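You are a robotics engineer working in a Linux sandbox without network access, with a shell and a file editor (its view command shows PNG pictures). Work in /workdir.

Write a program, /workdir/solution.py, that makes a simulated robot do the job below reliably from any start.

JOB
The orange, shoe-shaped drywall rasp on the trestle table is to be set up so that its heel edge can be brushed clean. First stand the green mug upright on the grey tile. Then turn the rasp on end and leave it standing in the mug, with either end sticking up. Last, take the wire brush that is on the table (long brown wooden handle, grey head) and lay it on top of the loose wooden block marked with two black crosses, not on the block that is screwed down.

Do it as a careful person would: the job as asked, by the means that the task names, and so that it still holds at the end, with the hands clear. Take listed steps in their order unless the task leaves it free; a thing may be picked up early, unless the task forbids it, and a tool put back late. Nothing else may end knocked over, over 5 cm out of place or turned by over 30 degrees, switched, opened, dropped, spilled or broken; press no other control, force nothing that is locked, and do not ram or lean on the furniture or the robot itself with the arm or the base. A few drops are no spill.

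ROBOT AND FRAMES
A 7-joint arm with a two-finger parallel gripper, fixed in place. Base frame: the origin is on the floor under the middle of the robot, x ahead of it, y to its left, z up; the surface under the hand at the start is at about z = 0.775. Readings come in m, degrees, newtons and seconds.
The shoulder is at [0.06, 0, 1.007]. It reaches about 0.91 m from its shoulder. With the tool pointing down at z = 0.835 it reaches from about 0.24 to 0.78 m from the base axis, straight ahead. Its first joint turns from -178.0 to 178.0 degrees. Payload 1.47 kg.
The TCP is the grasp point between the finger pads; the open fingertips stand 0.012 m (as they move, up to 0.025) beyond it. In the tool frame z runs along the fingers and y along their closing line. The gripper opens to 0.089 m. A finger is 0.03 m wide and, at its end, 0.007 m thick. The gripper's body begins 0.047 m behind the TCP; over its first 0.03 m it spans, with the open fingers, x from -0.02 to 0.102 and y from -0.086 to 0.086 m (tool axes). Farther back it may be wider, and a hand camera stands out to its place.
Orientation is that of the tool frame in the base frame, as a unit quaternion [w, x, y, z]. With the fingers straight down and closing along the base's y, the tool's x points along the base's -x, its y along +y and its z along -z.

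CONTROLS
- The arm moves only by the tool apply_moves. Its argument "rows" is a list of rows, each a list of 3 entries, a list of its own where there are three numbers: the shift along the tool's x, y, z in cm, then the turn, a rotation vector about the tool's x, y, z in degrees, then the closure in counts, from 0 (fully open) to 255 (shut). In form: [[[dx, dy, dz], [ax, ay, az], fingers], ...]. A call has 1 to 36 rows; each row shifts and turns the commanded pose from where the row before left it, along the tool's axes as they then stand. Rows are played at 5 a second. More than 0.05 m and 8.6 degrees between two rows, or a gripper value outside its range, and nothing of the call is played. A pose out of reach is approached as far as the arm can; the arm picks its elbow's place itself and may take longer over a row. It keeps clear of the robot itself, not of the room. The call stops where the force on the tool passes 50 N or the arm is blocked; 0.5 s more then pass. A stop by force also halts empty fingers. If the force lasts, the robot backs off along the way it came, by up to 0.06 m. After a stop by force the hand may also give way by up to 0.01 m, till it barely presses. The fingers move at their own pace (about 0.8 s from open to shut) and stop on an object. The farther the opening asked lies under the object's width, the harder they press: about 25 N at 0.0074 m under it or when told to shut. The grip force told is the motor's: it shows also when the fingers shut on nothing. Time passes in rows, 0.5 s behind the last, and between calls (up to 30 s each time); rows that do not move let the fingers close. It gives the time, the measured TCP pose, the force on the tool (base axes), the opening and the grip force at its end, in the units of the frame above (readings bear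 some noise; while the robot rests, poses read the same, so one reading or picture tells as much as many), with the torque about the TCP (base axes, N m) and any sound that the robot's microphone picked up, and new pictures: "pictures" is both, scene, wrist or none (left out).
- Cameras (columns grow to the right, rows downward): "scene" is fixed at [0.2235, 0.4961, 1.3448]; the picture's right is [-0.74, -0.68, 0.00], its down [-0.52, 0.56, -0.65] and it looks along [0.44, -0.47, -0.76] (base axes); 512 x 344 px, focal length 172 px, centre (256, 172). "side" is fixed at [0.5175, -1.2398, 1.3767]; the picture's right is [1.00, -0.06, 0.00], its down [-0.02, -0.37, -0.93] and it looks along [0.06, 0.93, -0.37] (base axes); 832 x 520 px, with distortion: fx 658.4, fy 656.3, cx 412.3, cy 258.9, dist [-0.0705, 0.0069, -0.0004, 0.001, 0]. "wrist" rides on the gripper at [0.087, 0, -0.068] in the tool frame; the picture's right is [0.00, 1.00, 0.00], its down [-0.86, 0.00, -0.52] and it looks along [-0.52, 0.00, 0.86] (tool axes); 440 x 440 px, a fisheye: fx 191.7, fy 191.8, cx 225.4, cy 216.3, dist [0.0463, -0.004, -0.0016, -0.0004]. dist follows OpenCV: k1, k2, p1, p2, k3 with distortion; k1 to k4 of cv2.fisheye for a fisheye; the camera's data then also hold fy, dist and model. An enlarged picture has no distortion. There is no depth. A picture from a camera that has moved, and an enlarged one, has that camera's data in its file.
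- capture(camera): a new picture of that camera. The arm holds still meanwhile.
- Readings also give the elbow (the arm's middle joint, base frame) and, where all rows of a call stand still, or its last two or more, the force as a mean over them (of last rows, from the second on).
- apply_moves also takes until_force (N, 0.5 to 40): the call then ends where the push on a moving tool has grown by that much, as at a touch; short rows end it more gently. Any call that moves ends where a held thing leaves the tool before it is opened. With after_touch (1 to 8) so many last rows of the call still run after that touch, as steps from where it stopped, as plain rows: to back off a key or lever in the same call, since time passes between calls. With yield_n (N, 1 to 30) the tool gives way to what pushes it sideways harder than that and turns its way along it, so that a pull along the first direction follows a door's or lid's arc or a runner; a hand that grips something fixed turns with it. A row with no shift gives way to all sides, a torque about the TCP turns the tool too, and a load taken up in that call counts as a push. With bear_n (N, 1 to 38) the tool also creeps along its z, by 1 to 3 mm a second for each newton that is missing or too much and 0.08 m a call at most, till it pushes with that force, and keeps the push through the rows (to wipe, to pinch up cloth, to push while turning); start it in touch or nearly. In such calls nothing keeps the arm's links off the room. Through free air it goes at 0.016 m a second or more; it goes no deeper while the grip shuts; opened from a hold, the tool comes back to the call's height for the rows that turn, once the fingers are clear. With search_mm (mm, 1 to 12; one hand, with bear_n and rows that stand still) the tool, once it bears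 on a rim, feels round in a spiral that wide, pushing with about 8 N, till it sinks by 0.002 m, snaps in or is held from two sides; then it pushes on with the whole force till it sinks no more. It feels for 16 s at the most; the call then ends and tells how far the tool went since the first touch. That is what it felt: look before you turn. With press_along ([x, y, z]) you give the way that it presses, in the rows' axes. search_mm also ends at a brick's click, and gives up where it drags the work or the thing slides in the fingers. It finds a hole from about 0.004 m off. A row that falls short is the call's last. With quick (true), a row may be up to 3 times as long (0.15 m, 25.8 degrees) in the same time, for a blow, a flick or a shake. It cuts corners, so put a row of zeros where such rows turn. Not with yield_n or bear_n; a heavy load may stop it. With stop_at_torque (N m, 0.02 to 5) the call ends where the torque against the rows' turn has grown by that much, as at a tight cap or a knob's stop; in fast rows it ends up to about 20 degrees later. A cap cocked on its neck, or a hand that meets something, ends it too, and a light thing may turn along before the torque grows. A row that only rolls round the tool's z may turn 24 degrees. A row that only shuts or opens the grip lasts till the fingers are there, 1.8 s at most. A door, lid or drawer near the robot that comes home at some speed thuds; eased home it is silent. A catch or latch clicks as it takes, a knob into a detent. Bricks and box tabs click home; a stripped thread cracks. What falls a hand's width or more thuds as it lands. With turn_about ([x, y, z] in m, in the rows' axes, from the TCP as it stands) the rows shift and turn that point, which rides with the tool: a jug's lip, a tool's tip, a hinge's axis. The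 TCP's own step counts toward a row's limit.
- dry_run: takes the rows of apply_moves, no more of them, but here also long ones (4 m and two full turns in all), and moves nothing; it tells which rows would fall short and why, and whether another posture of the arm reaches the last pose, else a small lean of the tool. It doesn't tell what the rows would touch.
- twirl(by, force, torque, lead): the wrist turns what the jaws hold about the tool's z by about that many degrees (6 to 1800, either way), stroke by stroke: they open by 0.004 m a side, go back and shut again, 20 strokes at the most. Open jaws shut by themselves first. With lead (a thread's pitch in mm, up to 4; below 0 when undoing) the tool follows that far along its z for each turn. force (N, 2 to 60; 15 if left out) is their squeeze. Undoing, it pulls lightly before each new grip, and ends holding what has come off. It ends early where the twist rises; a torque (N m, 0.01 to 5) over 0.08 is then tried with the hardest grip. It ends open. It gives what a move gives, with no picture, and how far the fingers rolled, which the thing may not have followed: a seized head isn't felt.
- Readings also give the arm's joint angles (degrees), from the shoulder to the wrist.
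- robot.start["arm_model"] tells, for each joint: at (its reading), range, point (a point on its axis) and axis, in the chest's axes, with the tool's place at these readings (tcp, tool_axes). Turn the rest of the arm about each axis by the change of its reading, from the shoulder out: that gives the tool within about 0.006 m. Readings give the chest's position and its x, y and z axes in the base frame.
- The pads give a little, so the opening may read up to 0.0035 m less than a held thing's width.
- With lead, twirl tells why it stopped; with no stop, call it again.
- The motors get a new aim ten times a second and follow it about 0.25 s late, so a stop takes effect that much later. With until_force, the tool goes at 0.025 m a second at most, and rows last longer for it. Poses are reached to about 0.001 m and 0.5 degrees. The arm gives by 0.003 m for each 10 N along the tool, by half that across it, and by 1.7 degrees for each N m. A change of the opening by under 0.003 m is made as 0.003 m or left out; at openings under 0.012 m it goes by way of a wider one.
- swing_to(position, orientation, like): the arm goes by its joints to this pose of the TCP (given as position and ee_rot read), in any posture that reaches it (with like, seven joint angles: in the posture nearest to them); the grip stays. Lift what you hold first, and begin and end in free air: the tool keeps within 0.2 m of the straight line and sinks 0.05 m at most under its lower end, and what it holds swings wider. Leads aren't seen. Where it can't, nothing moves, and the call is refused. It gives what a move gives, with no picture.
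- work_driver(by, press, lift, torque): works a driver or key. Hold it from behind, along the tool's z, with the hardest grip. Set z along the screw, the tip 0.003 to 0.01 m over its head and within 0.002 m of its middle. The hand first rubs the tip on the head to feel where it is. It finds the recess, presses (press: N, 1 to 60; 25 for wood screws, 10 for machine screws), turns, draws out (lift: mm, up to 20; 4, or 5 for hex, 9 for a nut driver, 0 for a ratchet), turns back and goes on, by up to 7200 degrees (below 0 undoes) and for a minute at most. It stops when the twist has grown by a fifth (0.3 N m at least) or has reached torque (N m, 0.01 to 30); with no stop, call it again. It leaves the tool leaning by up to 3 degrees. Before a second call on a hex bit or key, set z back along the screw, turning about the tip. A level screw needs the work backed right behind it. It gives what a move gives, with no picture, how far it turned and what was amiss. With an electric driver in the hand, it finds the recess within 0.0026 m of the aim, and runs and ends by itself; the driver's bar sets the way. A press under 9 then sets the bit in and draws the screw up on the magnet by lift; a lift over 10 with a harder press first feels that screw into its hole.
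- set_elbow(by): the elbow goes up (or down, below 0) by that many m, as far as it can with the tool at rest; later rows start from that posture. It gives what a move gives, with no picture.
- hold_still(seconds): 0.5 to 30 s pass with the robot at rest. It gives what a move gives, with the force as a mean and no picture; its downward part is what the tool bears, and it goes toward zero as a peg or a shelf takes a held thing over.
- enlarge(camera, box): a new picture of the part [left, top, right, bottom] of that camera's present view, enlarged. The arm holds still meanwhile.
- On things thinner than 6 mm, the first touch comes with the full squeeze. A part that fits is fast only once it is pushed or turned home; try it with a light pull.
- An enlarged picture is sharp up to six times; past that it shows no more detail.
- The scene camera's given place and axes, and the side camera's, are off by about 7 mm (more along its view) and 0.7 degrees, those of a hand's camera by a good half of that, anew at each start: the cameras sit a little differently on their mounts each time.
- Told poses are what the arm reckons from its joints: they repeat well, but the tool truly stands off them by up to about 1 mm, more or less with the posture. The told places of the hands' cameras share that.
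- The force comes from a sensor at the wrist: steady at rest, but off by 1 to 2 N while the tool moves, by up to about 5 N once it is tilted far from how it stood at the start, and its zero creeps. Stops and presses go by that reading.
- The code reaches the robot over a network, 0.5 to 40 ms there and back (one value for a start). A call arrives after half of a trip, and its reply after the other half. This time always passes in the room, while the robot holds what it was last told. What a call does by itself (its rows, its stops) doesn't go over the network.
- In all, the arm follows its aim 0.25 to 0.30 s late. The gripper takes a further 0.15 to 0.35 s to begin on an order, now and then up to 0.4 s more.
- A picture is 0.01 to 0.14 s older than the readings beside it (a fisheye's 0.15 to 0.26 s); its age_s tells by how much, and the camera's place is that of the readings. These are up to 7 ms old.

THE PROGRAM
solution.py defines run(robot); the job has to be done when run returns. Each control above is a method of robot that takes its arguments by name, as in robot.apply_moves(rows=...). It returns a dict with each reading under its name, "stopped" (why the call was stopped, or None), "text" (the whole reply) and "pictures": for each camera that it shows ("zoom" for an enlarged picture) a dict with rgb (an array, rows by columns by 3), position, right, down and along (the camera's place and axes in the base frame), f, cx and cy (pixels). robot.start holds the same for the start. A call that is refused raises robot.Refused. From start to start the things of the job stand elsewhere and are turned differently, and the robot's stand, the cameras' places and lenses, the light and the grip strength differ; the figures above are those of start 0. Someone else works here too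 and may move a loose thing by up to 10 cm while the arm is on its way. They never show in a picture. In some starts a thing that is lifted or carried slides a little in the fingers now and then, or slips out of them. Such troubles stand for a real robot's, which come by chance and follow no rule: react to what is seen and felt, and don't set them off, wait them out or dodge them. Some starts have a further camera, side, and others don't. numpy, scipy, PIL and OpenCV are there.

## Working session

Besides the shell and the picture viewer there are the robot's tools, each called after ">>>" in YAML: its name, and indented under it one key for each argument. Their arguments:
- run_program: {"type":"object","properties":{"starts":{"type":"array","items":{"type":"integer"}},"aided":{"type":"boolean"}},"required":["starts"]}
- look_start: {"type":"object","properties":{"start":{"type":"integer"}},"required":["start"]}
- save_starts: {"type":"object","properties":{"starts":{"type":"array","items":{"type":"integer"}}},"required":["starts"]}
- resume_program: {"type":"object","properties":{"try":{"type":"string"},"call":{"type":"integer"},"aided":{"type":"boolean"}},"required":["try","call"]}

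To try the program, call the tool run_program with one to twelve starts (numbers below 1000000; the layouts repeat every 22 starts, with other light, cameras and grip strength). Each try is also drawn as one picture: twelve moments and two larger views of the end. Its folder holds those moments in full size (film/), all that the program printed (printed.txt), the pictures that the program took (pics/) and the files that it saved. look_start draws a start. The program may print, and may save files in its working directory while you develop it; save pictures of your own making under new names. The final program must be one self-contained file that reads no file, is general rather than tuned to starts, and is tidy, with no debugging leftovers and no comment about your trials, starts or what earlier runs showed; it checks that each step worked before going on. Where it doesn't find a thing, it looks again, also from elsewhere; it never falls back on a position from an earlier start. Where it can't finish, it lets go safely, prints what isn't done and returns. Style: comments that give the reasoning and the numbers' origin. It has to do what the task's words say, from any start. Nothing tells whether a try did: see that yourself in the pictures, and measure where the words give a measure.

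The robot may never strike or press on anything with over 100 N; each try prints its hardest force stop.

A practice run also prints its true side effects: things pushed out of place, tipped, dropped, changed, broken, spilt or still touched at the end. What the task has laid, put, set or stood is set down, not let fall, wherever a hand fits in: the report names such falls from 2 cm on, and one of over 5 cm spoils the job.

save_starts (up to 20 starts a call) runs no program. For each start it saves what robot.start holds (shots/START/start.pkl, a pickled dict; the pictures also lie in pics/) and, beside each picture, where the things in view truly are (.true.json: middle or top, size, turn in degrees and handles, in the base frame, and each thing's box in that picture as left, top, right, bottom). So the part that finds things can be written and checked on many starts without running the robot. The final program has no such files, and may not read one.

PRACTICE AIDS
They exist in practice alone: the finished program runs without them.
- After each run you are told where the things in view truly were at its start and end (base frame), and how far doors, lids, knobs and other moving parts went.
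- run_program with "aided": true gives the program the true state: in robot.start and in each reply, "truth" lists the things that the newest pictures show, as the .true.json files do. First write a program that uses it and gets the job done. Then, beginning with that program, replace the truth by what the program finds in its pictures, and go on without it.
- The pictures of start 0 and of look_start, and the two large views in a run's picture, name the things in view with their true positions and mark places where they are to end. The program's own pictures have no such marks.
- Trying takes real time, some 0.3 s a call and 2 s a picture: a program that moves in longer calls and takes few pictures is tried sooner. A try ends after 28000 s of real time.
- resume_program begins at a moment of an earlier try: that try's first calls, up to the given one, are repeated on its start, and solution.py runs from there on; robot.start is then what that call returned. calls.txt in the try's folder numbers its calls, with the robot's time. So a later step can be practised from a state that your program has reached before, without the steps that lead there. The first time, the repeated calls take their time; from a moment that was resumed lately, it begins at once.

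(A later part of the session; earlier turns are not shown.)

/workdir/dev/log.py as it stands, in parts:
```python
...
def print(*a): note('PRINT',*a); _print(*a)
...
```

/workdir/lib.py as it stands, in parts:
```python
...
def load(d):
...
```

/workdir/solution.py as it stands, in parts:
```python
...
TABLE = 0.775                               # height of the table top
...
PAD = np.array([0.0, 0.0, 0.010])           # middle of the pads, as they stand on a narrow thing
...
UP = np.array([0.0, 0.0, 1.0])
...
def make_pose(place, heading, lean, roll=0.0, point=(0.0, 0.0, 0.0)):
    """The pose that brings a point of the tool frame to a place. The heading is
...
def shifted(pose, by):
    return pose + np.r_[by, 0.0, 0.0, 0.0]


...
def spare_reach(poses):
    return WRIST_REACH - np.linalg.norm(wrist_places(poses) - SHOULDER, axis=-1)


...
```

>>> run_program:
  starts: [40,41,42,43,44,45,46,47,48,49,50,51]

```text
start 40: the program ran to its end; ended at 316 s after 185 calls; force stops 0; side effects: none; picture: runs/015_start40/film.png
truly, at the start (base frame, m): mug middle [0.3, -0.3, 0.822], turned 145.0 degrees; floor tile middle [0.673, 0.095, 0.779], turned 108.0 degrees; drywall rasp middle [0.898, -0.035, 0.798], turned -40.0 degrees; wire brush middle [0.105, -0.593, 0.788], turned -94.0 degrees; marked block middle [0.602, -0.678, 0.794], turned -57.0 degrees; battery pack middle [0.357, -0.598, 0.861], turned -135.0 degrees; pack six release button middle [0.317, -0.638, 0.86], turned to -0.0 degrees (shut 0.0, open 12.0); table charger switch middle [0.288, -0.641, 0.837], turned to -0.0 degrees (shut 0.0, open 52.0); table charger middle [0.332, -0.615, 0.803], turned -135.0 degrees; carpenter pencil middle [0.417, -0.417, 0.779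], turned 45.0 degrees; chalk line reel middle [0.507, -0.515, 0.792], turned 15.0 degrees; screw gun middle [0.588, -0.389, 0.809], turned 30.0 degrees; screw gun direction switch middle [0.584, -0.375, 0.812], slid to 0.0 (shut 0.0, open 0.008)
truly, at the end (base frame, m): mug middle [0.656, 0.089, 0.831], turned -160.0 degrees; floor tile middle [0.673, 0.095, 0.779], turned 108.0 degrees; drywall rasp middle [0.672, 0.086, 0.859], turned 86.0 degrees; wire brush middle [0.593, -0.657, 0.826], turned -36.0 degrees; marked block middle [0.602, -0.678, 0.794], turned -57.0 degrees; first cleat screw middle [0.799, -0.12, 0.819], slid to 0.0 (shut 0.0, open 0.01); second cleat screw middle [0.764, -0.156, 0.819], slid to 0.0 (shut 0.0, open 0.01); wire nut middle [0.626, -0.23, 0.788], turned -45.0 degrees; screwdriver middle [0.972, -0.004, 0.787], turned -43.0 degrees; wire nut middle [0.675, -0.244, 0.788], turned -45.0 degrees; screw gun chuck middle [0.643, -0.295, 0.807], turned to -0.0 degrees (shut 0.0, open 360.0)
truly, parts that move: pack six release button turns from 0 (shut) to 12 (open) degrees: -0 at the start, -0 to -0 on the way, -0 at the end; table charger switch turns from 0 (shut) to 52 (open) degrees: -0 at the start, -0 to -0 on the way, -0 at the end; screw gun direction switch slides from 0 (shut) to 8 (open) mm: 0 at the start, 0 to 0 on the way, 0 at the end; screw gun trigger slides from 0 (shut) to 8 (open) mm: -0 at the start, -0 to -0 on the way, -0 at the end; screw gun chuck turns from 0 (shut) to 360 (open) degrees: -0 at the start, -0 to -0 on the way, -0 at the end; third cleat screw slides from 0 (shut) to 16 (open) mm: -0 at the start, -0 to -0 on the way, -0 at the end; pack five release button turns from 0 (shut) to 12 (open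) degrees: -0 at the start, -0 to -0 on the way, -0 at the end; first cleat screw slides from 0 (shut) to 10 (open) mm: 0 at the start, 0 to 0 on the way, 0 at the end
Trying again: the rasp is no longer where it was.

start 41: the program ran to its end; ended at 388 s after 231 calls; force stops 0; side effects: none; picture: runs/015_start41/film.png
truly, at the start (base frame, m): mug middle [0.363, -0.179, 0.822], turned 131.0 degrees; floor tile middle [0.496, -0.067, 0.779], turned 160.0 degrees; drywall rasp middle [0.866, -0.039, 0.798], turned 127.0 degrees; wire brush middle [0.328, -0.286, 0.788], turned -47.0 degrees; marked block middle [0.615, -0.629, 0.794], turned -35.0 degrees; wire nut middle [0.626, -0.23, 0.788], turned -45.0 degrees
truly, at the end (base frame, m): mug middle [0.48, -0.061, 0.831], turned 153.0 degrees; floor tile middle [0.496, -0.067, 0.779], turned 160.0 degrees; drywall rasp middle [0.493, -0.08, 0.855], turned -107.0 degrees; wire brush middle [0.619, -0.629, 0.826], turned -34.0 degrees; marked block middle [0.615, -0.629, 0.794], turned -35.0 degrees; wire nut middle [0.626, -0.23, 0.788], turned -45.0 degrees; screw gun chuck middle [0.644, -0.295, 0.807], turned to -0.0 degrees (shut 0.0, open 360.0); wire nut middle [0.675, -0.244, 0.788], turned -45.0 degrees; third cleat screw middle [0.728, -0.191, 0.808], slid to -0.0 (shut 0.0, open 0.016); second cleat screw middle [0.764, -0.155, 0.819], slid to 0.0 (shut 0.0, open 0.01); screw gun middle [0.588, -0.389, 0.809], turned 30.0 degrees; screw gun direction switch middle [0.584, -0.374, 0.812], slid to 0.0 (shut 0.0, open 0.008); first cleat screw middle [0.799, -0.12, 0.819], slid to 0.0 (shut 0.0, open 0.01); screw gun trigger middle [0.607, -0.389, 0.809], slid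 to -0.0 (shut 0.0, open 0.008); carpenter pencil middle [0.417, -0.417, 0.779], turned 45.0 degrees
truly, parts that move: screw gun chuck turns from 0 (shut) to 360 (open) degrees: -0 at the start, -0 to -0 on the way, -0 at the end; screw gun direction switch slides from 0 (shut) to 8 (open) mm: 0 at the start, 0 to 0 on the way, 0 at the end; screw gun trigger slides from 0 (shut) to 8 (open) mm: -0 at the start, -0 to -0 on the way, -0 at the end; pack six release button turns from 0 (shut) to 12 (open) degrees: -0 at the start, -0 to -0 on the way, -0 at the end; table charger switch turns from 0 (shut) to 52 (open) degrees: -0 at the start, -0 to -0 on the way, -0 at the end; third cleat screw slides from 0 (shut) to 16 (open) mm: -0 at the start, -0 to -0 on the way, -0 at the end; pack five release button turns from 0 (shut) to 12 (open) degrees: -0 at the start, -0 to -0 on the way, -0 at the end; second cleat screw slides from 0 (shut) to 10 (open) mm: 0 at the start, 0 to 0 on the way, 0 at the end
Trying again: the rasp is no longer where it was.
Trying again: the rasp slipped out of the fingers.
Trying again: the rasp slipped out of the fingers.

start 42: the program ran to its end; ended at 268 s after 163 calls; force stops 0; side effects: none; picture: runs/015_start42/film.png
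truly, at the start (base frame, m): mug middle [0.387, 0.162, 0.822], turned -107.0 degrees; floor tile middle [0.451, 0.365, 0.779], turned -126.0 degrees; drywall rasp middle [0.583, 0.577, 0.798], turned -133.0 degrees; wire brush middle [0.451, -0.214, 0.788], turned -179.0 degrees; marked block middle [0.912, -0.039, 0.794], turned -177.0 degrees; carpenter pencil middle [0.59, 0.0, 0.779], turned 90.0 degrees
truly, at the end (base frame, m): mug middle [0.446, 0.348, 0.831], turned -107.0 degrees; floor tile middle [0.451, 0.365, 0.779], turned -126.0 degrees; drywall rasp middle [0.443, 0.373, 0.855], turned 139.0 degrees; wire brush middle [0.903, -0.037, 0.826], turned -177.0 degrees; marked block middle [0.912, -0.039, 0.794], turned -177.0 degrees; wire nut middle [0.605, 0.28, 0.788], turned 0.0 degrees; second cleat screw middle [0.65, 0.43, 0.819], slid to 0.0 (shut 0.0, open 0.01); wire nut middle [0.65, 0.305, 0.788], turned 0.0 degrees; screw gun chuck middle [0.664, 0.246, 0.807], turned to -0.0 degrees (shut 0.0, open 360.0); first cleat screw middle [0.65, 0.48, 0.819], slid to 0.0 (shut 0.0, open 0.01); screw gun direction switch middle [0.678, 0.148, 0.812], slid to 0.0 (shut 0.0, open 0.008); screw gun middle [0.691, 0.141, 0.809], turned 75.0 degrees; screw gun trigger middle [0.704, 0.154, 0.809], slid to -0.0 (shut 0.0, open 0.008); carpenter pencil middle [0.59, 0.0, 0.779], turned 90.0 degrees; single wall box middle [0.79, 0.35, 0.81], turned 10.0 degrees
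truly, parts that move: screw gun direction switch slides from 0 (shut) to 8 (open) mm: 0 at the start, 0 to 0 on the way, 0 at the end; screw gun chuck turns from 0 (shut) to 360 (open) degrees: -0 at the start, -0 to -0 on the way, -0 at the end; pack six release button turns from 0 (shut) to 12 (open) degrees: -0 at the start, -0 to -0 on the way, -0 at the end; table charger switch turns from 0 (shut) to 52 (open) degrees: -0 at the start, -0 to -0 on the way, -0 at the end; screw gun trigger slides from 0 (shut) to 8 (open) mm: -0 at the start, -0 to -0 on the way, -0 at the end; pack five release button turns from 0 (shut) to 12 (open) degrees: -0 at the start, -0 to -0 on the way, -0 at the end; second cleat screw slides from 0 (shut) to 10 (open) mm: 0 at the start, 0 to 0 on the way, 0 at the end; first cleat screw slides from 0 (shut) to 10 (open) mm: 0 at the start, 0 to 0 on the way, 0 at the end

start 43: the program ran to its end; ended at 380 s after 213 calls; force stops 0; side effects: none; picture: runs/015_start43/film.png
truly, at the start (base frame, m): mug middle [0.262, -0.334, 0.822], turned 114.0 degrees; floor tile middle [0.549, -0.008, 0.779], turned 132.0 degrees; drywall rasp middle [0.866, -0.005, 0.798], turned 121.0 degrees; wire brush middle [0.064, -0.535, 0.788], turned -142.0 degrees; marked block middle [0.589, -0.674, 0.794], turned 131.0 degrees; carpenter pencil middle [0.417, -0.417, 0.779], turned 45.0 degrees
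truly, at the end (base frame, m): mug middle [0.534, -0.001, 0.831], turned 161.0 degrees; floor tile middle [0.549, -0.008, 0.779], turned 132.0 degrees; drywall rasp middle [0.55, -0.018, 0.855], turned -94.0 degrees; wire brush middle [0.593, -0.674, 0.826], turned 130.0 degrees; marked block middle [0.589, -0.674, 0.794], turned 131.0 degrees; wire nut middle [0.626, -0.23, 0.788], turned -45.0 degrees; third cleat screw middle [0.728, -0.191, 0.808], slid to -0.0 (shut 0.0, open 0.016); second cleat screw middle [0.764, -0.155, 0.819], slid to 0.0 (shut 0.0, open 0.01); wire nut middle [0.675, -0.244, 0.788], turned -45.0 degrees; first cleat screw middle [0.799, -0.12, 0.819], slid to 0.0 (shut 0.0, open 0.01); screw gun chuck middle [0.644, -0.295, 0.807], turned to -0.0 degrees (shut 0.0, open 360.0); screw gun direction switch middle [0.584, -0.374, 0.812], slid to 0.0 (shut 0.0, open 0.008); screw gun middle [0.588, -0.389, 0.809], turned 30.0 degrees
truly, parts that move: screw gun chuck turns from 0 (shut) to 360 (open) degrees: -0 at the start, -0 to -0 on the way, -0 at the end; screw gun direction switch slides from 0 (shut) to 8 (open) mm: 0 at the start, 0 to 0 on the way, 0 at the end; screw gun trigger slides from 0 (shut) to 8 (open) mm: -0 at the start, -0 to -0 on the way, -0 at the end; pack six release button turns from 0 (shut) to 12 (open) degrees: -0 at the start, -0 to -0 on the way, -0 at the end; table charger switch turns from 0 (shut) to 52 (open) degrees: -0 at the start, -0 to -0 on the way, -0 at the end; third cleat screw slides from 0 (shut) to 16 (open) mm: -0 at the start, -0 to -0 on the way, -0 at the end; pack five release button turns from 0 (shut) to 12 (open) degrees: -0 at the start, -0 to -0 on the way, -0 at the end; second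 cleat screw slides from 0 (shut) to 10 (open) mm: 0 at the start, 0 to 0 on the way, 0 at the end
Trying again: the mug hangs by a corner.
Trying again: the mug slipped out of the fingers.
Trying again: the brush slipped out of the fingers.

start 44: the program ran to its end; ended at 322 s after 189 calls; force stops 0; side effects: none; picture: runs/015_start44/film.png
truly, at the start (base frame, m): mug middle [0.52, 0.108, 0.822], turned 80.0 degrees; floor tile middle [0.478, 0.62, 0.779], turned -180.0 degrees; drywall rasp middle [0.649, 0.602, 0.798], turned -159.0 degrees; wire brush middle [0.421, -0.311, 0.788], turned 95.0 degrees; marked block middle [0.9, -0.064, 0.794], turned 85.0 degrees
truly, at the end (base frame, m): mug middle [0.463, 0.64, 0.831], turned 96.0 degrees; floor tile middle [0.478, 0.62, 0.779], turned -180.0 degrees; drywall rasp middle [0.471, 0.611, 0.855], turned -62.0 degrees; wire brush middle [0.899, -0.061, 0.826], turned -176.0 degrees; marked block middle [0.9, -0.064, 0.794], turned 85.0 degrees; screwdriver middle [0.74, 0.685, 0.787], turned 2.0 degrees; wire nut middle [0.655, 0.28, 0.788], turned 0.0 degrees
truly, parts that move: screw gun chuck turns from 0 (shut) to 360 (open) degrees: -0 at the start, -0 to -0 on the way, -0 at the end; screw gun direction switch slides from 0 (shut) to 8 (open) mm: 0 at the start, 0 to 0 on the way, 0 at the end; pack six release button turns from 0 (shut) to 12 (open) degrees: -0 at the start, -0 to -0 on the way, -0 at the end; table charger switch turns from 0 (shut) to 52 (open) degrees: -0 at the start, -0 to -0 on the way, -0 at the end; screw gun trigger slides from 0 (shut) to 8 (open) mm: -0 at the start, -0 to -0 on the way, -0 at the end; pack five release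 button turns from 0 (shut) to 12 (open) degrees: -0 at the start, -0 to -0 on the way, -0 at the end; first cleat screw slides from 0 (shut) to 10 (open) mm: 0 at the start, 0 to 0 on the way, 0 at the end; second cleat screw slides from 0 (shut) to 10 (open) mm: 0 at the start, 0 to 0 on the way, 0 at the end
Trying again: the rasp is no longer where it was.

start 45: the program ran to its end; ended at 306 s after 178 calls; force stops 0; side effects: none; picture: runs/015_start45/film.png
truly, at the start (base frame, m): mug middle [0.256, -0.304, 0.822], turned 17.0 degrees; floor tile middle [0.696, 0.058, 0.779], turned -114.0 degrees; drywall rasp middle [0.863, -0.046, 0.798], turned -38.0 degrees; wire brush middle [0.276, -0.43, 0.788], turned 51.0 degrees; marked block middle [0.615, -0.629, 0.794], turned -35.0 degrees; battery pack middle [0.357, -0.597, 0.861], turned -135.0 degrees; carpenter pencil middle [0.417, -0.417, 0.779], turned 45.0 degrees; pack six release button middle [0.317, -0.638, 0.86], turned to -0.0 degrees (shut 0.0, open 12.0); table charger switch middle [0.288, -0.641, 0.837], turned to -0.0 degrees (shut 0.0, open 52.0); table charger middle [0.333, -0.615, 0.803], turned -135.0 degrees; screw gun middle [0.588, -0.389, 0.809], turned 30.0 degrees; screw gun direction switch middle [0.584, -0.374, 0.812], slid to 0.0 (shut 0.0, open 0.008)
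truly, at the end (base frame, m): mug middle [0.695, 0.077, 0.831], turned 46.0 degrees; floor tile middle [0.696, 0.058, 0.779], turned -114.0 degrees; drywall rasp middle [0.684, 0.054, 0.861], turned -88.0 degrees; wire brush middle [0.61, -0.623, 0.826], turned 156.0 degrees; marked block middle [0.615, -0.629, 0.794], turned -35.0 degrees; first cleat screw middle [0.799, -0.12, 0.819], slid to 0.0 (shut 0.0, open 0.01); wire nut middle [0.626, -0.23, 0.788], turned -45.0 degrees; wire nut middle [0.675, -0.244, 0.788], turned -45.0 degrees; screwdriver middle [0.972, -0.003, 0.787], turned -43.0 degrees; screw gun chuck middle [0.644, -0.295, 0.807], turned to -0.0 degrees (shut 0.0, open 360.0)
truly, parts that move: pack six release button turns from 0 (shut) to 12 (open) degrees: -0 at the start, -0 to -0 on the way, -0 at the end; table charger switch turns from 0 (shut) to 52 (open) degrees: -0 at the start, -0 to -0 on the way, -0 at the end; screw gun direction switch slides from 0 (shut) to 8 (open) mm: 0 at the start, 0 to 0 on the way, 0 at the end; screw gun trigger slides from 0 (shut) to 8 (open) mm: -0 at the start, -0 to -0 on the way, -0 at the end; screw gun chuck turns from 0 (shut) to 360 (open) degrees: -0 at the start, -0 to -0 on the way, -0 at the end; third cleat screw slides from 0 (shut) to 16 (open) mm: -0 at the start, -0 to -0 on the way, -0 at the end; pack five release button turns from 0 (shut) to 12 (open) degrees: -0 at the start, -0 to -0 on the way, -0 at the end; first cleat screw slides from 0 (shut) to 10 (open) mm: 0 at the start, 0 to 0 on the way, 0 at the end
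Trying again: a finger touched something beside the rasp.

start 46: the program ran to its end; ended at 334 s after 203 calls; force stops 0; side effects: none; picture: runs/015_start46/film.png
truly, at the start (base frame, m): mug middle [0.385, -0.148, 0.822], turned 64.0 degrees; floor tile middle [0.672, 0.104, 0.779], turned 26.0 degrees; drywall rasp middle [0.792, -0.027, 0.798], turned 33.0 degrees; wire brush middle [0.204, -0.427, 0.788], turned -43.0 degrees; marked block middle [0.632, -0.656, 0.794], turned -46.0 degrees
truly, at the end (base frame, m): mug middle [0.648, 0.124, 0.831], turned 146.0 degrees; floor tile middle [0.672, 0.104, 0.779], turned 26.0 degrees; drywall rasp middle [0.66, 0.121, 0.857], turned -64.0 degrees; wire brush middle [0.625, -0.649, 0.826], turned -46.0 degrees; marked block middle [0.632, -0.656, 0.794], turned -46.0 degrees; first cleat screw middle [0.799, -0.12, 0.819], slid to 0.0 (shut 0.0, open 0.01); second cleat screw middle [0.764, -0.155, 0.819], slid to 0.0 (shut 0.0, open 0.01); wire nut middle [0.626, -0.23, 0.788], turned -45.0 degrees; screwdriver middle [0.972, -0.003, 0.787], turned -43.0 degrees; wire nut middle [0.675, -0.244, 0.788], turned -45.0 degrees
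truly, parts that move: screw gun chuck turns from 0 (shut) to 360 (open) degrees: -0 at the start, -0 to -0 on the way, -0 at the end; third cleat screw slides from 0 (shut) to 16 (open) mm: -0 at the start, -0 to -0 on the way, -0 at the end; screw gun direction switch slides from 0 (shut) to 8 (open) mm: 0 at the start, 0 to 0 on the way, 0 at the end; screw gun trigger slides from 0 (shut) to 8 (open) mm: -0 at the start, -0 to -0 on the way, -0 at the end; pack six release button turns from 0 (shut) to 12 (open) degrees: -0 at the start, -0 to -0 on the way, -0 at the end; table charger switch turns from 0 (shut) to 52 (open) degrees: -0 at the start, -0 to -0 on the way, -0 at the end; pack five release button turns from 0 (shut) to 12 (open) degrees: -0 at the start, -0 to -0 on the way, -0 at the end; first cleat screw slides from 0 (shut) to 10 (open) mm: 0 at the start, 0 to 0 on the way, 0 at the end
Trying again: the mug is no longer where it was.

start 47: the program ran to its end; ended at 303 s after 172 calls; force stops 0; side effects: none; picture: runs/015_start47/film.png
truly, at the start (base frame, m): mug middle [0.374, -0.312, 0.822], turned 119.0 degrees; floor tile middle [0.677, 0.036, 0.779], turned -176.0 degrees; drywall rasp middle [0.898, -0.035, 0.798], turned -40.0 degrees; wire brush middle [0.164, -0.414, 0.788], turned -80.0 degrees; marked block middle [0.595, -0.667, 0.794], turned 122.0 degrees
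truly, at the end (base frame, m): mug middle [0.66, 0.04, 0.831], turned 163.0 degrees; floor tile middle [0.677, 0.036, 0.779], turned -176.0 degrees; drywall rasp middle [0.677, 0.027, 0.857], turned 86.0 degrees; wire brush middle [0.596, -0.669, 0.826], turned -50.0 degrees; marked block middle [0.595, -0.667, 0.794], turned 122.0 degrees; second cleat screw middle [0.764, -0.155, 0.819], slid to 0.0 (shut 0.0, open 0.01); first cleat screw middle [0.799, -0.12, 0.819], slid to 0.0 (shut 0.0, open 0.01); wire nut middle [0.626, -0.23, 0.788], turned -45.0 degrees; wire nut middle [0.675, -0.244, 0.788], turned -45.0 degrees; screw gun chuck middle [0.644, -0.295, 0.807], turned to -0.0 degrees (shut 0.0, open 360.0); screwdriver middle [0.972, -0.003, 0.787], turned -43.0 degrees
truly, parts that move: screw gun chuck turns from 0 (shut) to 360 (open) degrees: -0 at the start, -0 to -0 on the way, -0 at the end; screw gun direction switch slides from 0 (shut) to 8 (open) mm: 0 at the start, 0 to 0 on the way, 0 at the end; screw gun trigger slides from 0 (shut) to 8 (open) mm: -0 at the start, -0 to -0 on the way, -0 at the end; pack six release button turns from 0 (shut) to 12 (open) degrees: -0 at the start, -0 to -0 on the way, -0 at the end; table charger switch turns from 0 (shut) to 52 (open) degrees: -0 at the start, -0 to -0 on the way, -0 at the end; third cleat screw slides from 0 (shut) to 16 (open) mm: -0 at the start, -0 to -0 on the way, -0 at the end; pack five release button turns from 0 (shut) to 12 (open) degrees: -0 at the start, -0 to -0 on the way, -0 at the end; first cleat screw slides from 0 (shut) to 10 (open) mm: 0 at the start, 0 to 0 on the way, 0 at the end

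start 48: the program ran to its end; ended at 306 s after 184 calls; force stops 0; side effects: none; picture: runs/015_start48/film.png
truly, at the start (base frame, m): mug middle [0.409, -0.197, 0.822], turned -79.0 degrees; floor tile middle [0.716, 0.071, 0.779], turned -17.0 degrees; drywall rasp middle [0.898, -0.035, 0.798], turned -40.0 degrees; wire brush middle [0.139, -0.491, 0.788], turned -80.0 degrees; marked block middle [0.582, -0.681, 0.794], turned -37.0 degrees
truly, at the end (base frame, m): mug middle [0.724, 0.069, 0.831], turned -26.0 degrees; floor tile middle [0.716, 0.071, 0.779], turned -17.0 degrees; drywall rasp middle [0.706, 0.067, 0.859], turned 91.0 degrees; wire brush middle [0.576, -0.67, 0.826], turned -37.0 degrees; marked block middle [0.582, -0.681, 0.794], turned -37.0 degrees; screwdriver middle [0.972, -0.003, 0.787], turned -43.0 degrees; wire nut middle [0.626, -0.23, 0.788], turned -45.0 degrees; wire nut middle [0.675, -0.244, 0.788], turned -45.0 degrees; screw gun chuck middle [0.644, -0.295, 0.807], turned to -0.0 degrees (shut 0.0, open 360.0); seam tape roll middle [0.955, -0.148, 0.799], turned -45.0 degrees
truly, parts that move: screw gun chuck turns from 0 (shut) to 360 (open) degrees: -0 at the start, -0 to -0 on the way, -0 at the end; third cleat screw slides from 0 (shut) to 16 (open) mm: -0 at the start, -0 to -0 on the way, -0 at the end; screw gun direction switch slides from 0 (shut) to 8 (open) mm: 0 at the start, 0 to 0 on the way, 0 at the end; screw gun trigger slides from 0 (shut) to 8 (open) mm: -0 at the start, -0 to -0 on the way, -0 at the end; pack six release button turns from 0 (shut) to 12 (open) degrees: -0 at the start, -0 to -0 on the way, -0 at the end; table charger switch turns from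 0 (shut) to 52 (open) degrees: -0 at the start, -0 to -0 on the way, -0 at the end; pack five release button turns from 0 (shut) to 12 (open) degrees: -0 at the start, -0 to -0 on the way, -0 at the end; first cleat screw slides from 0 (shut) to 10 (open) mm: 0 at the start, 0 to 0 on the way, 0 at the end

start 49: the program ran to its end; ended at 301 s after 183 calls; force stops 0; side effects: none; picture: runs/015_start49/film.png
truly, at the start (base frame, m): mug middle [0.497, 0.184, 0.822], turned -177.0 degrees; floor tile middle [0.484, 0.416, 0.779], turned -173.0 degrees; drywall rasp middle [0.591, 0.603, 0.798], turned -4.0 degrees; wire brush middle [0.526, -0.278, 0.788], turned 66.0 degrees; marked block middle [0.925, -0.023, 0.794], turned -4.0 degrees; battery pack middle [0.675, -0.17, 0.861], turned -90.0 degrees; table charger middle [0.67, -0.2, 0.803], turned -90.0 degrees; carpenter pencil middle [0.59, 0.0, 0.779], turned 90.0 degrees
truly, at the end (base frame, m): mug middle [0.47, 0.4, 0.831], turned -138.0 degrees; floor tile middle [0.482, 0.426, 0.779], turned -172.0 degrees; drywall rasp middle [0.488, 0.405, 0.857], turned 123.0 degrees; wire brush middle [0.903, -0.019, 0.826], turned -14.0 degrees; marked block middle [0.925, -0.023, 0.794], turned -4.0 degrees; second cleat screw middle [0.65, 0.43, 0.819], slid to 0.0 (shut 0.0, open 0.01); wire nut middle [0.605, 0.28, 0.788], turned 0.0 degrees; first cleat screw middle [0.65, 0.48, 0.819], slid to 0.0 (shut 0.0, open 0.01); wire nut middle [0.65, 0.305, 0.788], turned 0.0 degrees; screw gun chuck middle [0.664, 0.246, 0.807], turned to -0.0 degrees (shut 0.0, open 360.0); screw gun direction switch middle [0.678, 0.148, 0.812], slid to 0.0 (shut 0.0, open 0.008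); screw gun middle [0.691, 0.141, 0.809], turned 75.0 degrees; screw gun trigger middle [0.704, 0.154, 0.809], slid to -0.0 (shut 0.0, open 0.008); single wall box middle [0.79, 0.35, 0.81], turned 10.0 degrees; screwdriver middle [0.69, 0.685, 0.787], turned 2.0 degrees
truly, parts that move: pack six release button turns from 0 (shut) to 12 (open) degrees: -0 at the start, -0 to -0 on the way, -0 at the end; table charger switch turns from 0 (shut) to 52 (open) degrees: -0 at the start, -0 to -0 on the way, -0 at the end; screw gun direction switch slides from 0 (shut) to 8 (open) mm: 0 at the start, 0 to 0 on the way, 0 at the end; screw gun trigger slides from 0 (shut) to 8 (open) mm: -0 at the start, -0 to -0 on the way, -0 at the end; screw gun chuck turns from 0 (shut) to 360 (open) degrees: -0 at the start, -0 to -0 on the way, -0 at the end; third cleat screw slides from 0 (shut) to 16 (open) mm: -0 at the start, -0 to -0 on the way, -0 at the end; first cleat screw slides from 0 (shut) to 10 (open) mm: 0 at the start, 0 to 0 on the way, 0 at the end; second cleat screw slides from 0 (shut) to 10 (open) mm: 0 at the start, 0 to 0 on the way, 0 at the end
Trying again: the mug slipped out of the fingers.

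start 50: the program ran to its end; ended at 288 s after 174 calls; force stops 0; side effects: none; picture: runs/015_start50/film.png
truly, at the start (base frame, m): mug middle [0.389, -0.141, 0.822], turned 2.0 degrees; floor tile middle [0.532, -0.038, 0.779], turned -151.0 degrees; drywall rasp middle [0.863, 0.007, 0.798], turned 134.0 degrees; wire brush middle [0.304, -0.27, 0.788], turned 109.0 degrees; marked block middle [0.615, -0.629, 0.794], turned -35.0 degrees
truly, at the end (base frame, m): mug middle [0.549, -0.034, 0.831], turned 18.0 degrees; floor tile middle [0.532, -0.038, 0.779], turned -151.0 degrees; drywall rasp middle [0.529, -0.051, 0.856], turned -107.0 degrees; wire brush middle [0.62, -0.632, 0.826], turned 155.0 degrees; marked block middle [0.615, -0.629, 0.794], turned -35.0 degrees; wire nut middle [0.626, -0.23, 0.788], turned -45.0 degrees; third cleat screw middle [0.728, -0.191, 0.808], slid to -0.0 (shut 0.0, open 0.016); second cleat screw middle [0.764, -0.155, 0.819], slid to 0.0 (shut 0.0, open 0.01); wire nut middle [0.675, -0.244, 0.788], turned -45.0 degrees; screw gun chuck middle [0.644, -0.295, 0.807], turned to -0.0 degrees (shut 0.0, open 360.0); first cleat screw middle [0.799, -0.12, 0.819], slid to 0.0 (shut 0.0, open 0.01); screw gun middle [0.588, -0.389, 0.809], turned 30.0 degrees; screw gun direction switch middle [0.584, -0.374, 0.812], slid to 0.0 (shut 0.0, open 0.008); screw gun trigger middle [0.607, -0.389, 0.809], slid to -0.0 (shut 0.0, open 0.008)
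truly, parts that move: pack six release button turns from 0 (shut) to 12 (open) degrees: -0 at the start, -0 to -0 on the way, -0 at the end; table charger switch turns from 0 (shut) to 52 (open) degrees: -0 at the start, -0 to -0 on the way, -0 at the end; screw gun direction switch slides from 0 (shut) to 8 (open) mm: 0 at the start, 0 to 0 on the way, 0 at the end; screw gun trigger slides from 0 (shut) to 8 (open) mm: -0 at the start, -0 to -0 on the way, -0 at the end; screw gun chuck turns from 0 (shut) to 360 (open) degrees: -0 at the start, -0 to -0 on the way, -0 at the end; third cleat screw slides from 0 (shut) to 16 (open) mm: -0 at the start, -0 to -0 on the way, -0 at the end; first cleat screw slides from 0 (shut) to 10 (open) mm: 0 at the start, 0 to 0 on the way, 0 at the end; pack five release button turns from 0 (shut) to 12 (open) degrees: -0 at the start, -0 to -0 on the way, -0 at the end

start 51: the program ran to its end; ended at 404 s after 276 calls; force stops 0; side effects: none; picture: runs/015_start51/film.png
truly, at the start (base frame, m): mug middle [0.395, 0.204, 0.822], turned -124.0 degrees; floor tile middle [0.415, 0.545, 0.779], turned 91.0 degrees; drywall rasp middle [0.635, 0.582, 0.798], turned -177.0 degrees; wire brush middle [0.425, 0.061, 0.788], turned -171.0 degrees; marked block middle [0.941, -0.031, 0.794], turned 171.0 degrees
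truly, at the end (base frame, m): mug middle [0.415, 0.533, 0.831], turned -105.0 degrees; floor tile middle [0.415, 0.545, 0.779], turned 91.0 degrees; drywall rasp middle [0.611, 0.58, 0.798], turned 155.0 degrees; wire brush middle [0.425, 0.061, 0.788], turned -171.0 degrees; marked block middle [0.941, -0.031, 0.794], turned 171.0 degrees; second cleat screw middle [0.65, 0.43, 0.819], slid to 0.0 (shut 0.0, open 0.01); wire nut middle [0.65, 0.305, 0.788], turned 0.0 degrees; wire nut middle [0.605, 0.28, 0.788], turned 0.0 degrees; screwdriver middle [0.69, 0.685, 0.787], turned 2.0 degrees; seam tape roll middle [0.78, 0.57, 0.799], turned 0.0 degrees; screw gun chuck middle [0.664, 0.246, 0.807], turned to -0.0 degrees (shut 0.0, open 360.0); single wall box middle [0.79, 0.35, 0.81], turned 10.0 degrees; screw box middle [0.88, 0.39, 0.872], turned -70.0 degrees; screw box middle [0.88, 0.39, 0.807], turned -80.0 degrees; screw gun direction switch middle [0.678, 0.148, 0.812], slid to 0.0 (shut 0.0, open 0.008); screw gun trigger middle [0.704, 0.154, 0.809], slid to -0.0 (shut 0.0, open 0.008)
truly, parts that move: screw gun chuck turns from 0 (shut) to 360 (open) degrees: -0 at the start, -0 to -0 on the way, -0 at the end; third cleat screw slides from 0 (shut) to 16 (open) mm: -0 at the start, -0 to -0 on the way, -0 at the end; screw gun direction switch slides from 0 (shut) to 8 (open) mm: 0 at the start, 0 to 0 on the way, 0 at the end; screw gun trigger slides from 0 (shut) to 8 (open) mm: -0 at the start, -0 to -0 on the way, -0 at the end; pack six release button turns from 0 (shut) to 12 (open) degrees: -0 at the start, -0 to -0 on the way, -0 at the end; table charger switch turns from 0 (shut) to 52 (open) degrees: -0 at the start, -0 to -0 on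 the way, -0 at the end; pack five release button turns from 0 (shut) to 12 (open) degrees: -0 at the start, -0 to -0 on the way, -0 at the end; second cleat screw slides from 0 (shut) to 10 (open) mm: 0 at the start, 0 to 0 on the way, 0 at the end
Trying again: the rasp slipped out of the fingers.
Trying again: no pose with room for the hand is within reach.
Trying again: no pose with room for the hand is within reach.
Trying again: no pose with room for the hand is within reach.
Trying again: no pose with room for the hand is within reach.
Trying again: no pose with room for the hand is within reach.
Trying again: no pose with room for the hand is within reach.
Trying again: no pose with room for the hand is within reach.
Trying again: no pose with room for the hand is within reach.
Trying again: no pose with room for the hand is within reach.
Trying again: no pose with room for the hand is within reach.
Trying again: no pose with room for the hand is within reach.
Trying again: no pose with room for the hand is within reach.
Not done: stand the rasp in the mug.
Not done: lay the brush on the marked block.
```

```bash
cd /workdir && cp solution.py keep_015.py && ls runs/015_start51 runs/015_start51/pics | head -20; tail -5 runs/015_start51/calls.txt; grep -c . runs/015_start51/calls.txt; ls runs/015_start51/pics | tail -4
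```

```text
runs/015_start51:
calls.txt
film
film.png
pics
printed.txt
solution.py

runs/015_start51/pics:
000_scene.json
000_scene.png
000_side.json
000_side.png
000_wrist.json
000_wrist.png
003_wrist.json
003_wrist.png
007_wrist.json
007_wrist.png
010_wrist.json
272 399.9 s capture
273 401.8 s apply_moves
274 401.9 s capture
275 404.1 s apply_moves
276 404.1 s capture
276
311_wrist.json
311_wrist.png
313_wrist.json
313_wrist.png
```

View /workdir/runs/015_start51/film.png

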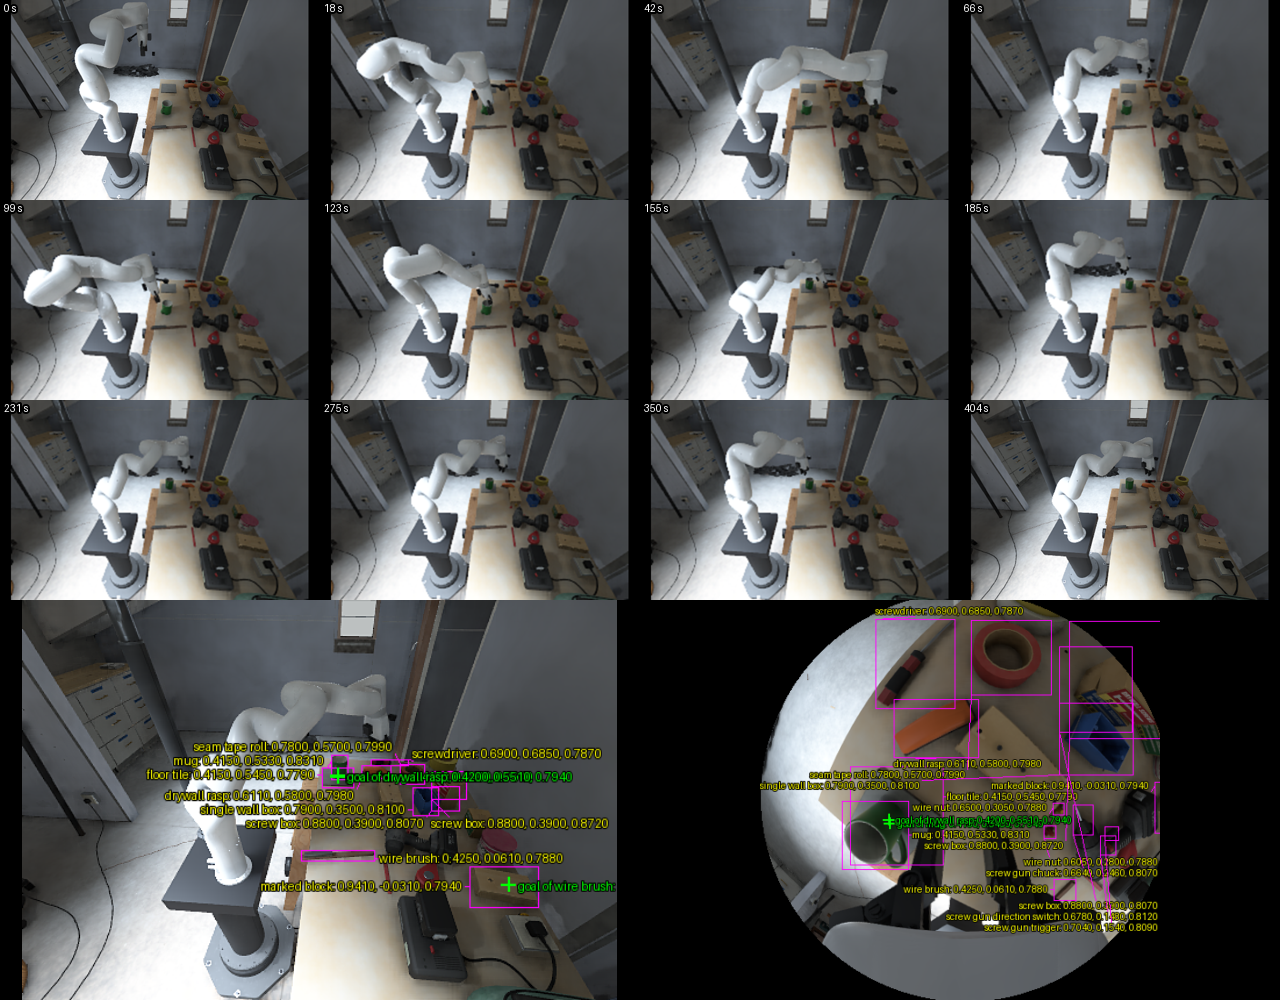

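```bash
cd /workdir && python3 - <<'EOF'
exec(open('solution.py').read())
print('max radius of rasp middle by off-radial angle (rows) and roll (cols), best lean')
for off in (0,30,45,60,68,80,90):
    row=[]
    for roll in (0,10,20,30):
        best=0
        for lean in range(0,50,5):
            for r in np.arange(0.7,1.0,0.005):
                for s in(1,-1):
                    p=make_pose(np.array([r,0,TABLE+0.025]),off,lean,s*roll,point=PAD)[None]
                    if min(spare_reach(p)[0],spare_reach(shifted(p,0.06*UP))[0])>0.003: best=max(best,r)
        row.append(round(best,3))
    print(off,row)
for lean in (15,25,35):
    print('mug lean',lean,max(r for r in np.arange(0.7,1,0.005) if min(spare_reach(p:=make_pose(np.array([r,0,TABLE+0.084]),0,lean)[None])[0],spare_reach(shifted(p,0.06*UP))[0])>0.003))
EOF
python3 - <<'EOF'
import glob,json,numpy as np
rows={}
for d in sorted(glob.glob('/workdir/shots/*'),key=lambda s:int(s.split('/')[-1])):
    n=int(d.split('/')[-1])
    if n>=22: continue
    T={}
    for f in glob.glob(d+'/pics/*.true.json'):
        j=json.load(open(f)); j=j if isinstance(j,list) else j.get('things',j)
        for t in j: T[t['name']]=t
    s=f'{n:2d}'
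    for k in('mug','floor tile','drywall rasp','wire brush','marked block'):
        if k in T:
            c=T[k]['centre']; b=np.degrees(np.arctan2(c[1],c[0])); s+=f" | {k[-5:]} r{np.hypot(c[0],c[1]):.2f} b{b:4.0f} o{abs((T[k]['yaw']-b+90)%180-90):3.0f}"
    print(s)
EOF
```

```text
max radius of rasp middle by off-radial angle (rows) and roll (cols), best lean
0 [np.float64(0.935), np.float64(0.935), np.float64(0.93), np.float64(0.93)]
30 [np.float64(0.915), np.float64(0.925), np.float64(0.935), np.float64(0.945)]
45 [np.float64(0.89), np.float64(0.91), np.float64(0.925), np.float64(0.94)]
60 [np.float64(0.85), np.float64(0.875), np.float64(0.9), np.float64(0.92)]
68 [np.float64(0.825), np.float64(0.855), np.float64(0.885), np.float64(0.91)]
80 [np.float64(0.79), np.float64(0.825), np.float64(0.865), np.float64(0.9)]
90 [np.float64(0.77), np.float64(0.815), np.float64(0.86), np.float64(0.895)]
mug lean 15 0.8300000000000001
mug lean 25 0.8700000000000001
mug lean 35 0.9050000000000001
 0 | mug r0.53 b  12 o 68 |  tile r0.78 b  52 o 52 |  rasp r0.89 b  43 o 22 | brush r0.52 b -36 o 49 | block r0.90 b  -4 o 89
 1 | mug r0.40 b -50 o 67 |  tile r0.70 b   5 o 61 |  rasp r0.86 b  -3 o 35 | brush r0.51 b -57 o 72 | block r0.88 b -46 o 11
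 2 | mug r0.41 b -21 o 85 |  tile r0.68 b   9 o 17 |  rasp r0.79 b  -2 o 35 | brush r0.47 b -64 o 21 | block r0.91 b -46 o  0
 3 | mug r0.49 b -40 o 21 |  tile r0.68 b   3 o  1 |  rasp r0.90 b  -2 o 38 | brush r0.45 b -68 o 12 | block r0.89 b -48 o 10
 4 | mug r0.45 b -26 o 53 |  tile r0.72 b   6 o 23 |  rasp r0.90 b  -2 o 38 | brush r0.51 b -74 o  6 | block r0.90 b -49 o 12
 5 | mug r0.53 b  20 o 17 |  tile r0.64 b  41 o 34 |  rasp r0.84 b  46 o 50 | brush r0.59 b -28 o 86 | block r0.93 b  -1 o  3
 6 | mug r0.41 b -20 o 22 |  tile r0.53 b  -4 o 33 |  rasp r0.86 b   0 o 46 | brush r0.41 b -42 o 29 | block r0.88 b -46 o 11
 7 | mug r0.44 b  27 o 29 |  tile r0.69 b  53 o 38 |  rasp r0.86 b  43 o 40 | brush r0.43 b   8 o  1 | block r0.94 b  -2 o  7
 8 | mug r0.49 b  33 o 75 |  tile r0.67 b  49 o 81 |  rasp r0.86 b  44 o  7 | brush r0.44 b  -4 o 66 | block r0.88 b  -4 o  7
 9 | mug r0.52 b -37 o 87 |  tile r0.68 b  11 o 45 |  rasp r0.82 b  -1 o 40 | brush r0.43 b -69 o 79 | block r0.88 b -46 o 11
10 | mug r0.44 b -17 o 75 |  tile r0.55 b   0 o 43 |  rasp r0.84 b  -2 o 32 | brush r0.53 b -72 o 21 | block r0.90 b -47 o  9
11 | mug r0.40 b -38 o 71 |  tile r0.57 b -14 o 26 |  rasp r0.90 b  -2 o 38 | brush r0.48 b -67 o 87 | block r0.88 b -46 o 11
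12 | mug r0.51 b  17 o 54 |  tile r0.67 b  54 o 53 |  rasp r0.85 b  45 o 13 | brush r0.45 b -14 o 26 | block r0.88 b  -1 o 11
13 | mug r0.39 b -26 o 37 |  tile r0.65 b   8 o 39 |  rasp r0.85 b  -0 o 26 | brush r0.45 b -63 o 40 | block r0.88 b -51 o  4
14 | mug r0.43 b -38 o 23 |  tile r0.65 b  -5 o 40 |  rasp r0.90 b  -2 o 38 | brush r0.39 b -68 o 83 | block r0.88 b -46 o 11
15 | mug r0.48 b -46 o 11 |  tile r0.54 b -10 o 74 |  rasp r0.85 b   2 o 51 | brush r0.51 b -72 o 76 | block r0.88 b -46 o 11
16 | mug r0.44 b -34 o 64 |  tile r0.53 b -13 o 47 |  rasp r0.84 b  -1 o 64 | brush r0.49 b -78 o 87 | block r0.88 b -46 o 11
17 | mug r0.52 b  27 o 60 |  tile r0.69 b  51 o 43 |  rasp r0.85 b  45 o 41 | brush r0.64 b -32 o 74 | block r0.88 b  -1 o 11
18 | mug r0.42 b -45 o 10 |  tile r0.68 b   8 o 80 |  rasp r0.90 b  -2 o 38 | brush r0.60 b -80 o 14 | block r0.91 b -48 o  9
19 | mug r0.40 b -26 o 23 |  tile r0.50 b  -8 o 12 |  rasp r0.87 b  -3 o 50 | brush r0.44 b -41 o  6 | block r0.88 b -46 o 11
20 | mug r0.42 b  23 o 50 |  tile r0.58 b  39 o 15 |  rasp r0.82 b  45 o  2 | brush r0.50 b -25 o 26 | block r0.91 b  -2 o  5
21 | mug r0.42 b -52 o 14 |  tile r0.55 b  -1 o 47 |  rasp r0.87 b  -0 o 59 | brush r0.54 b -83 o 59 | block r0.90 b -49 o  0
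```

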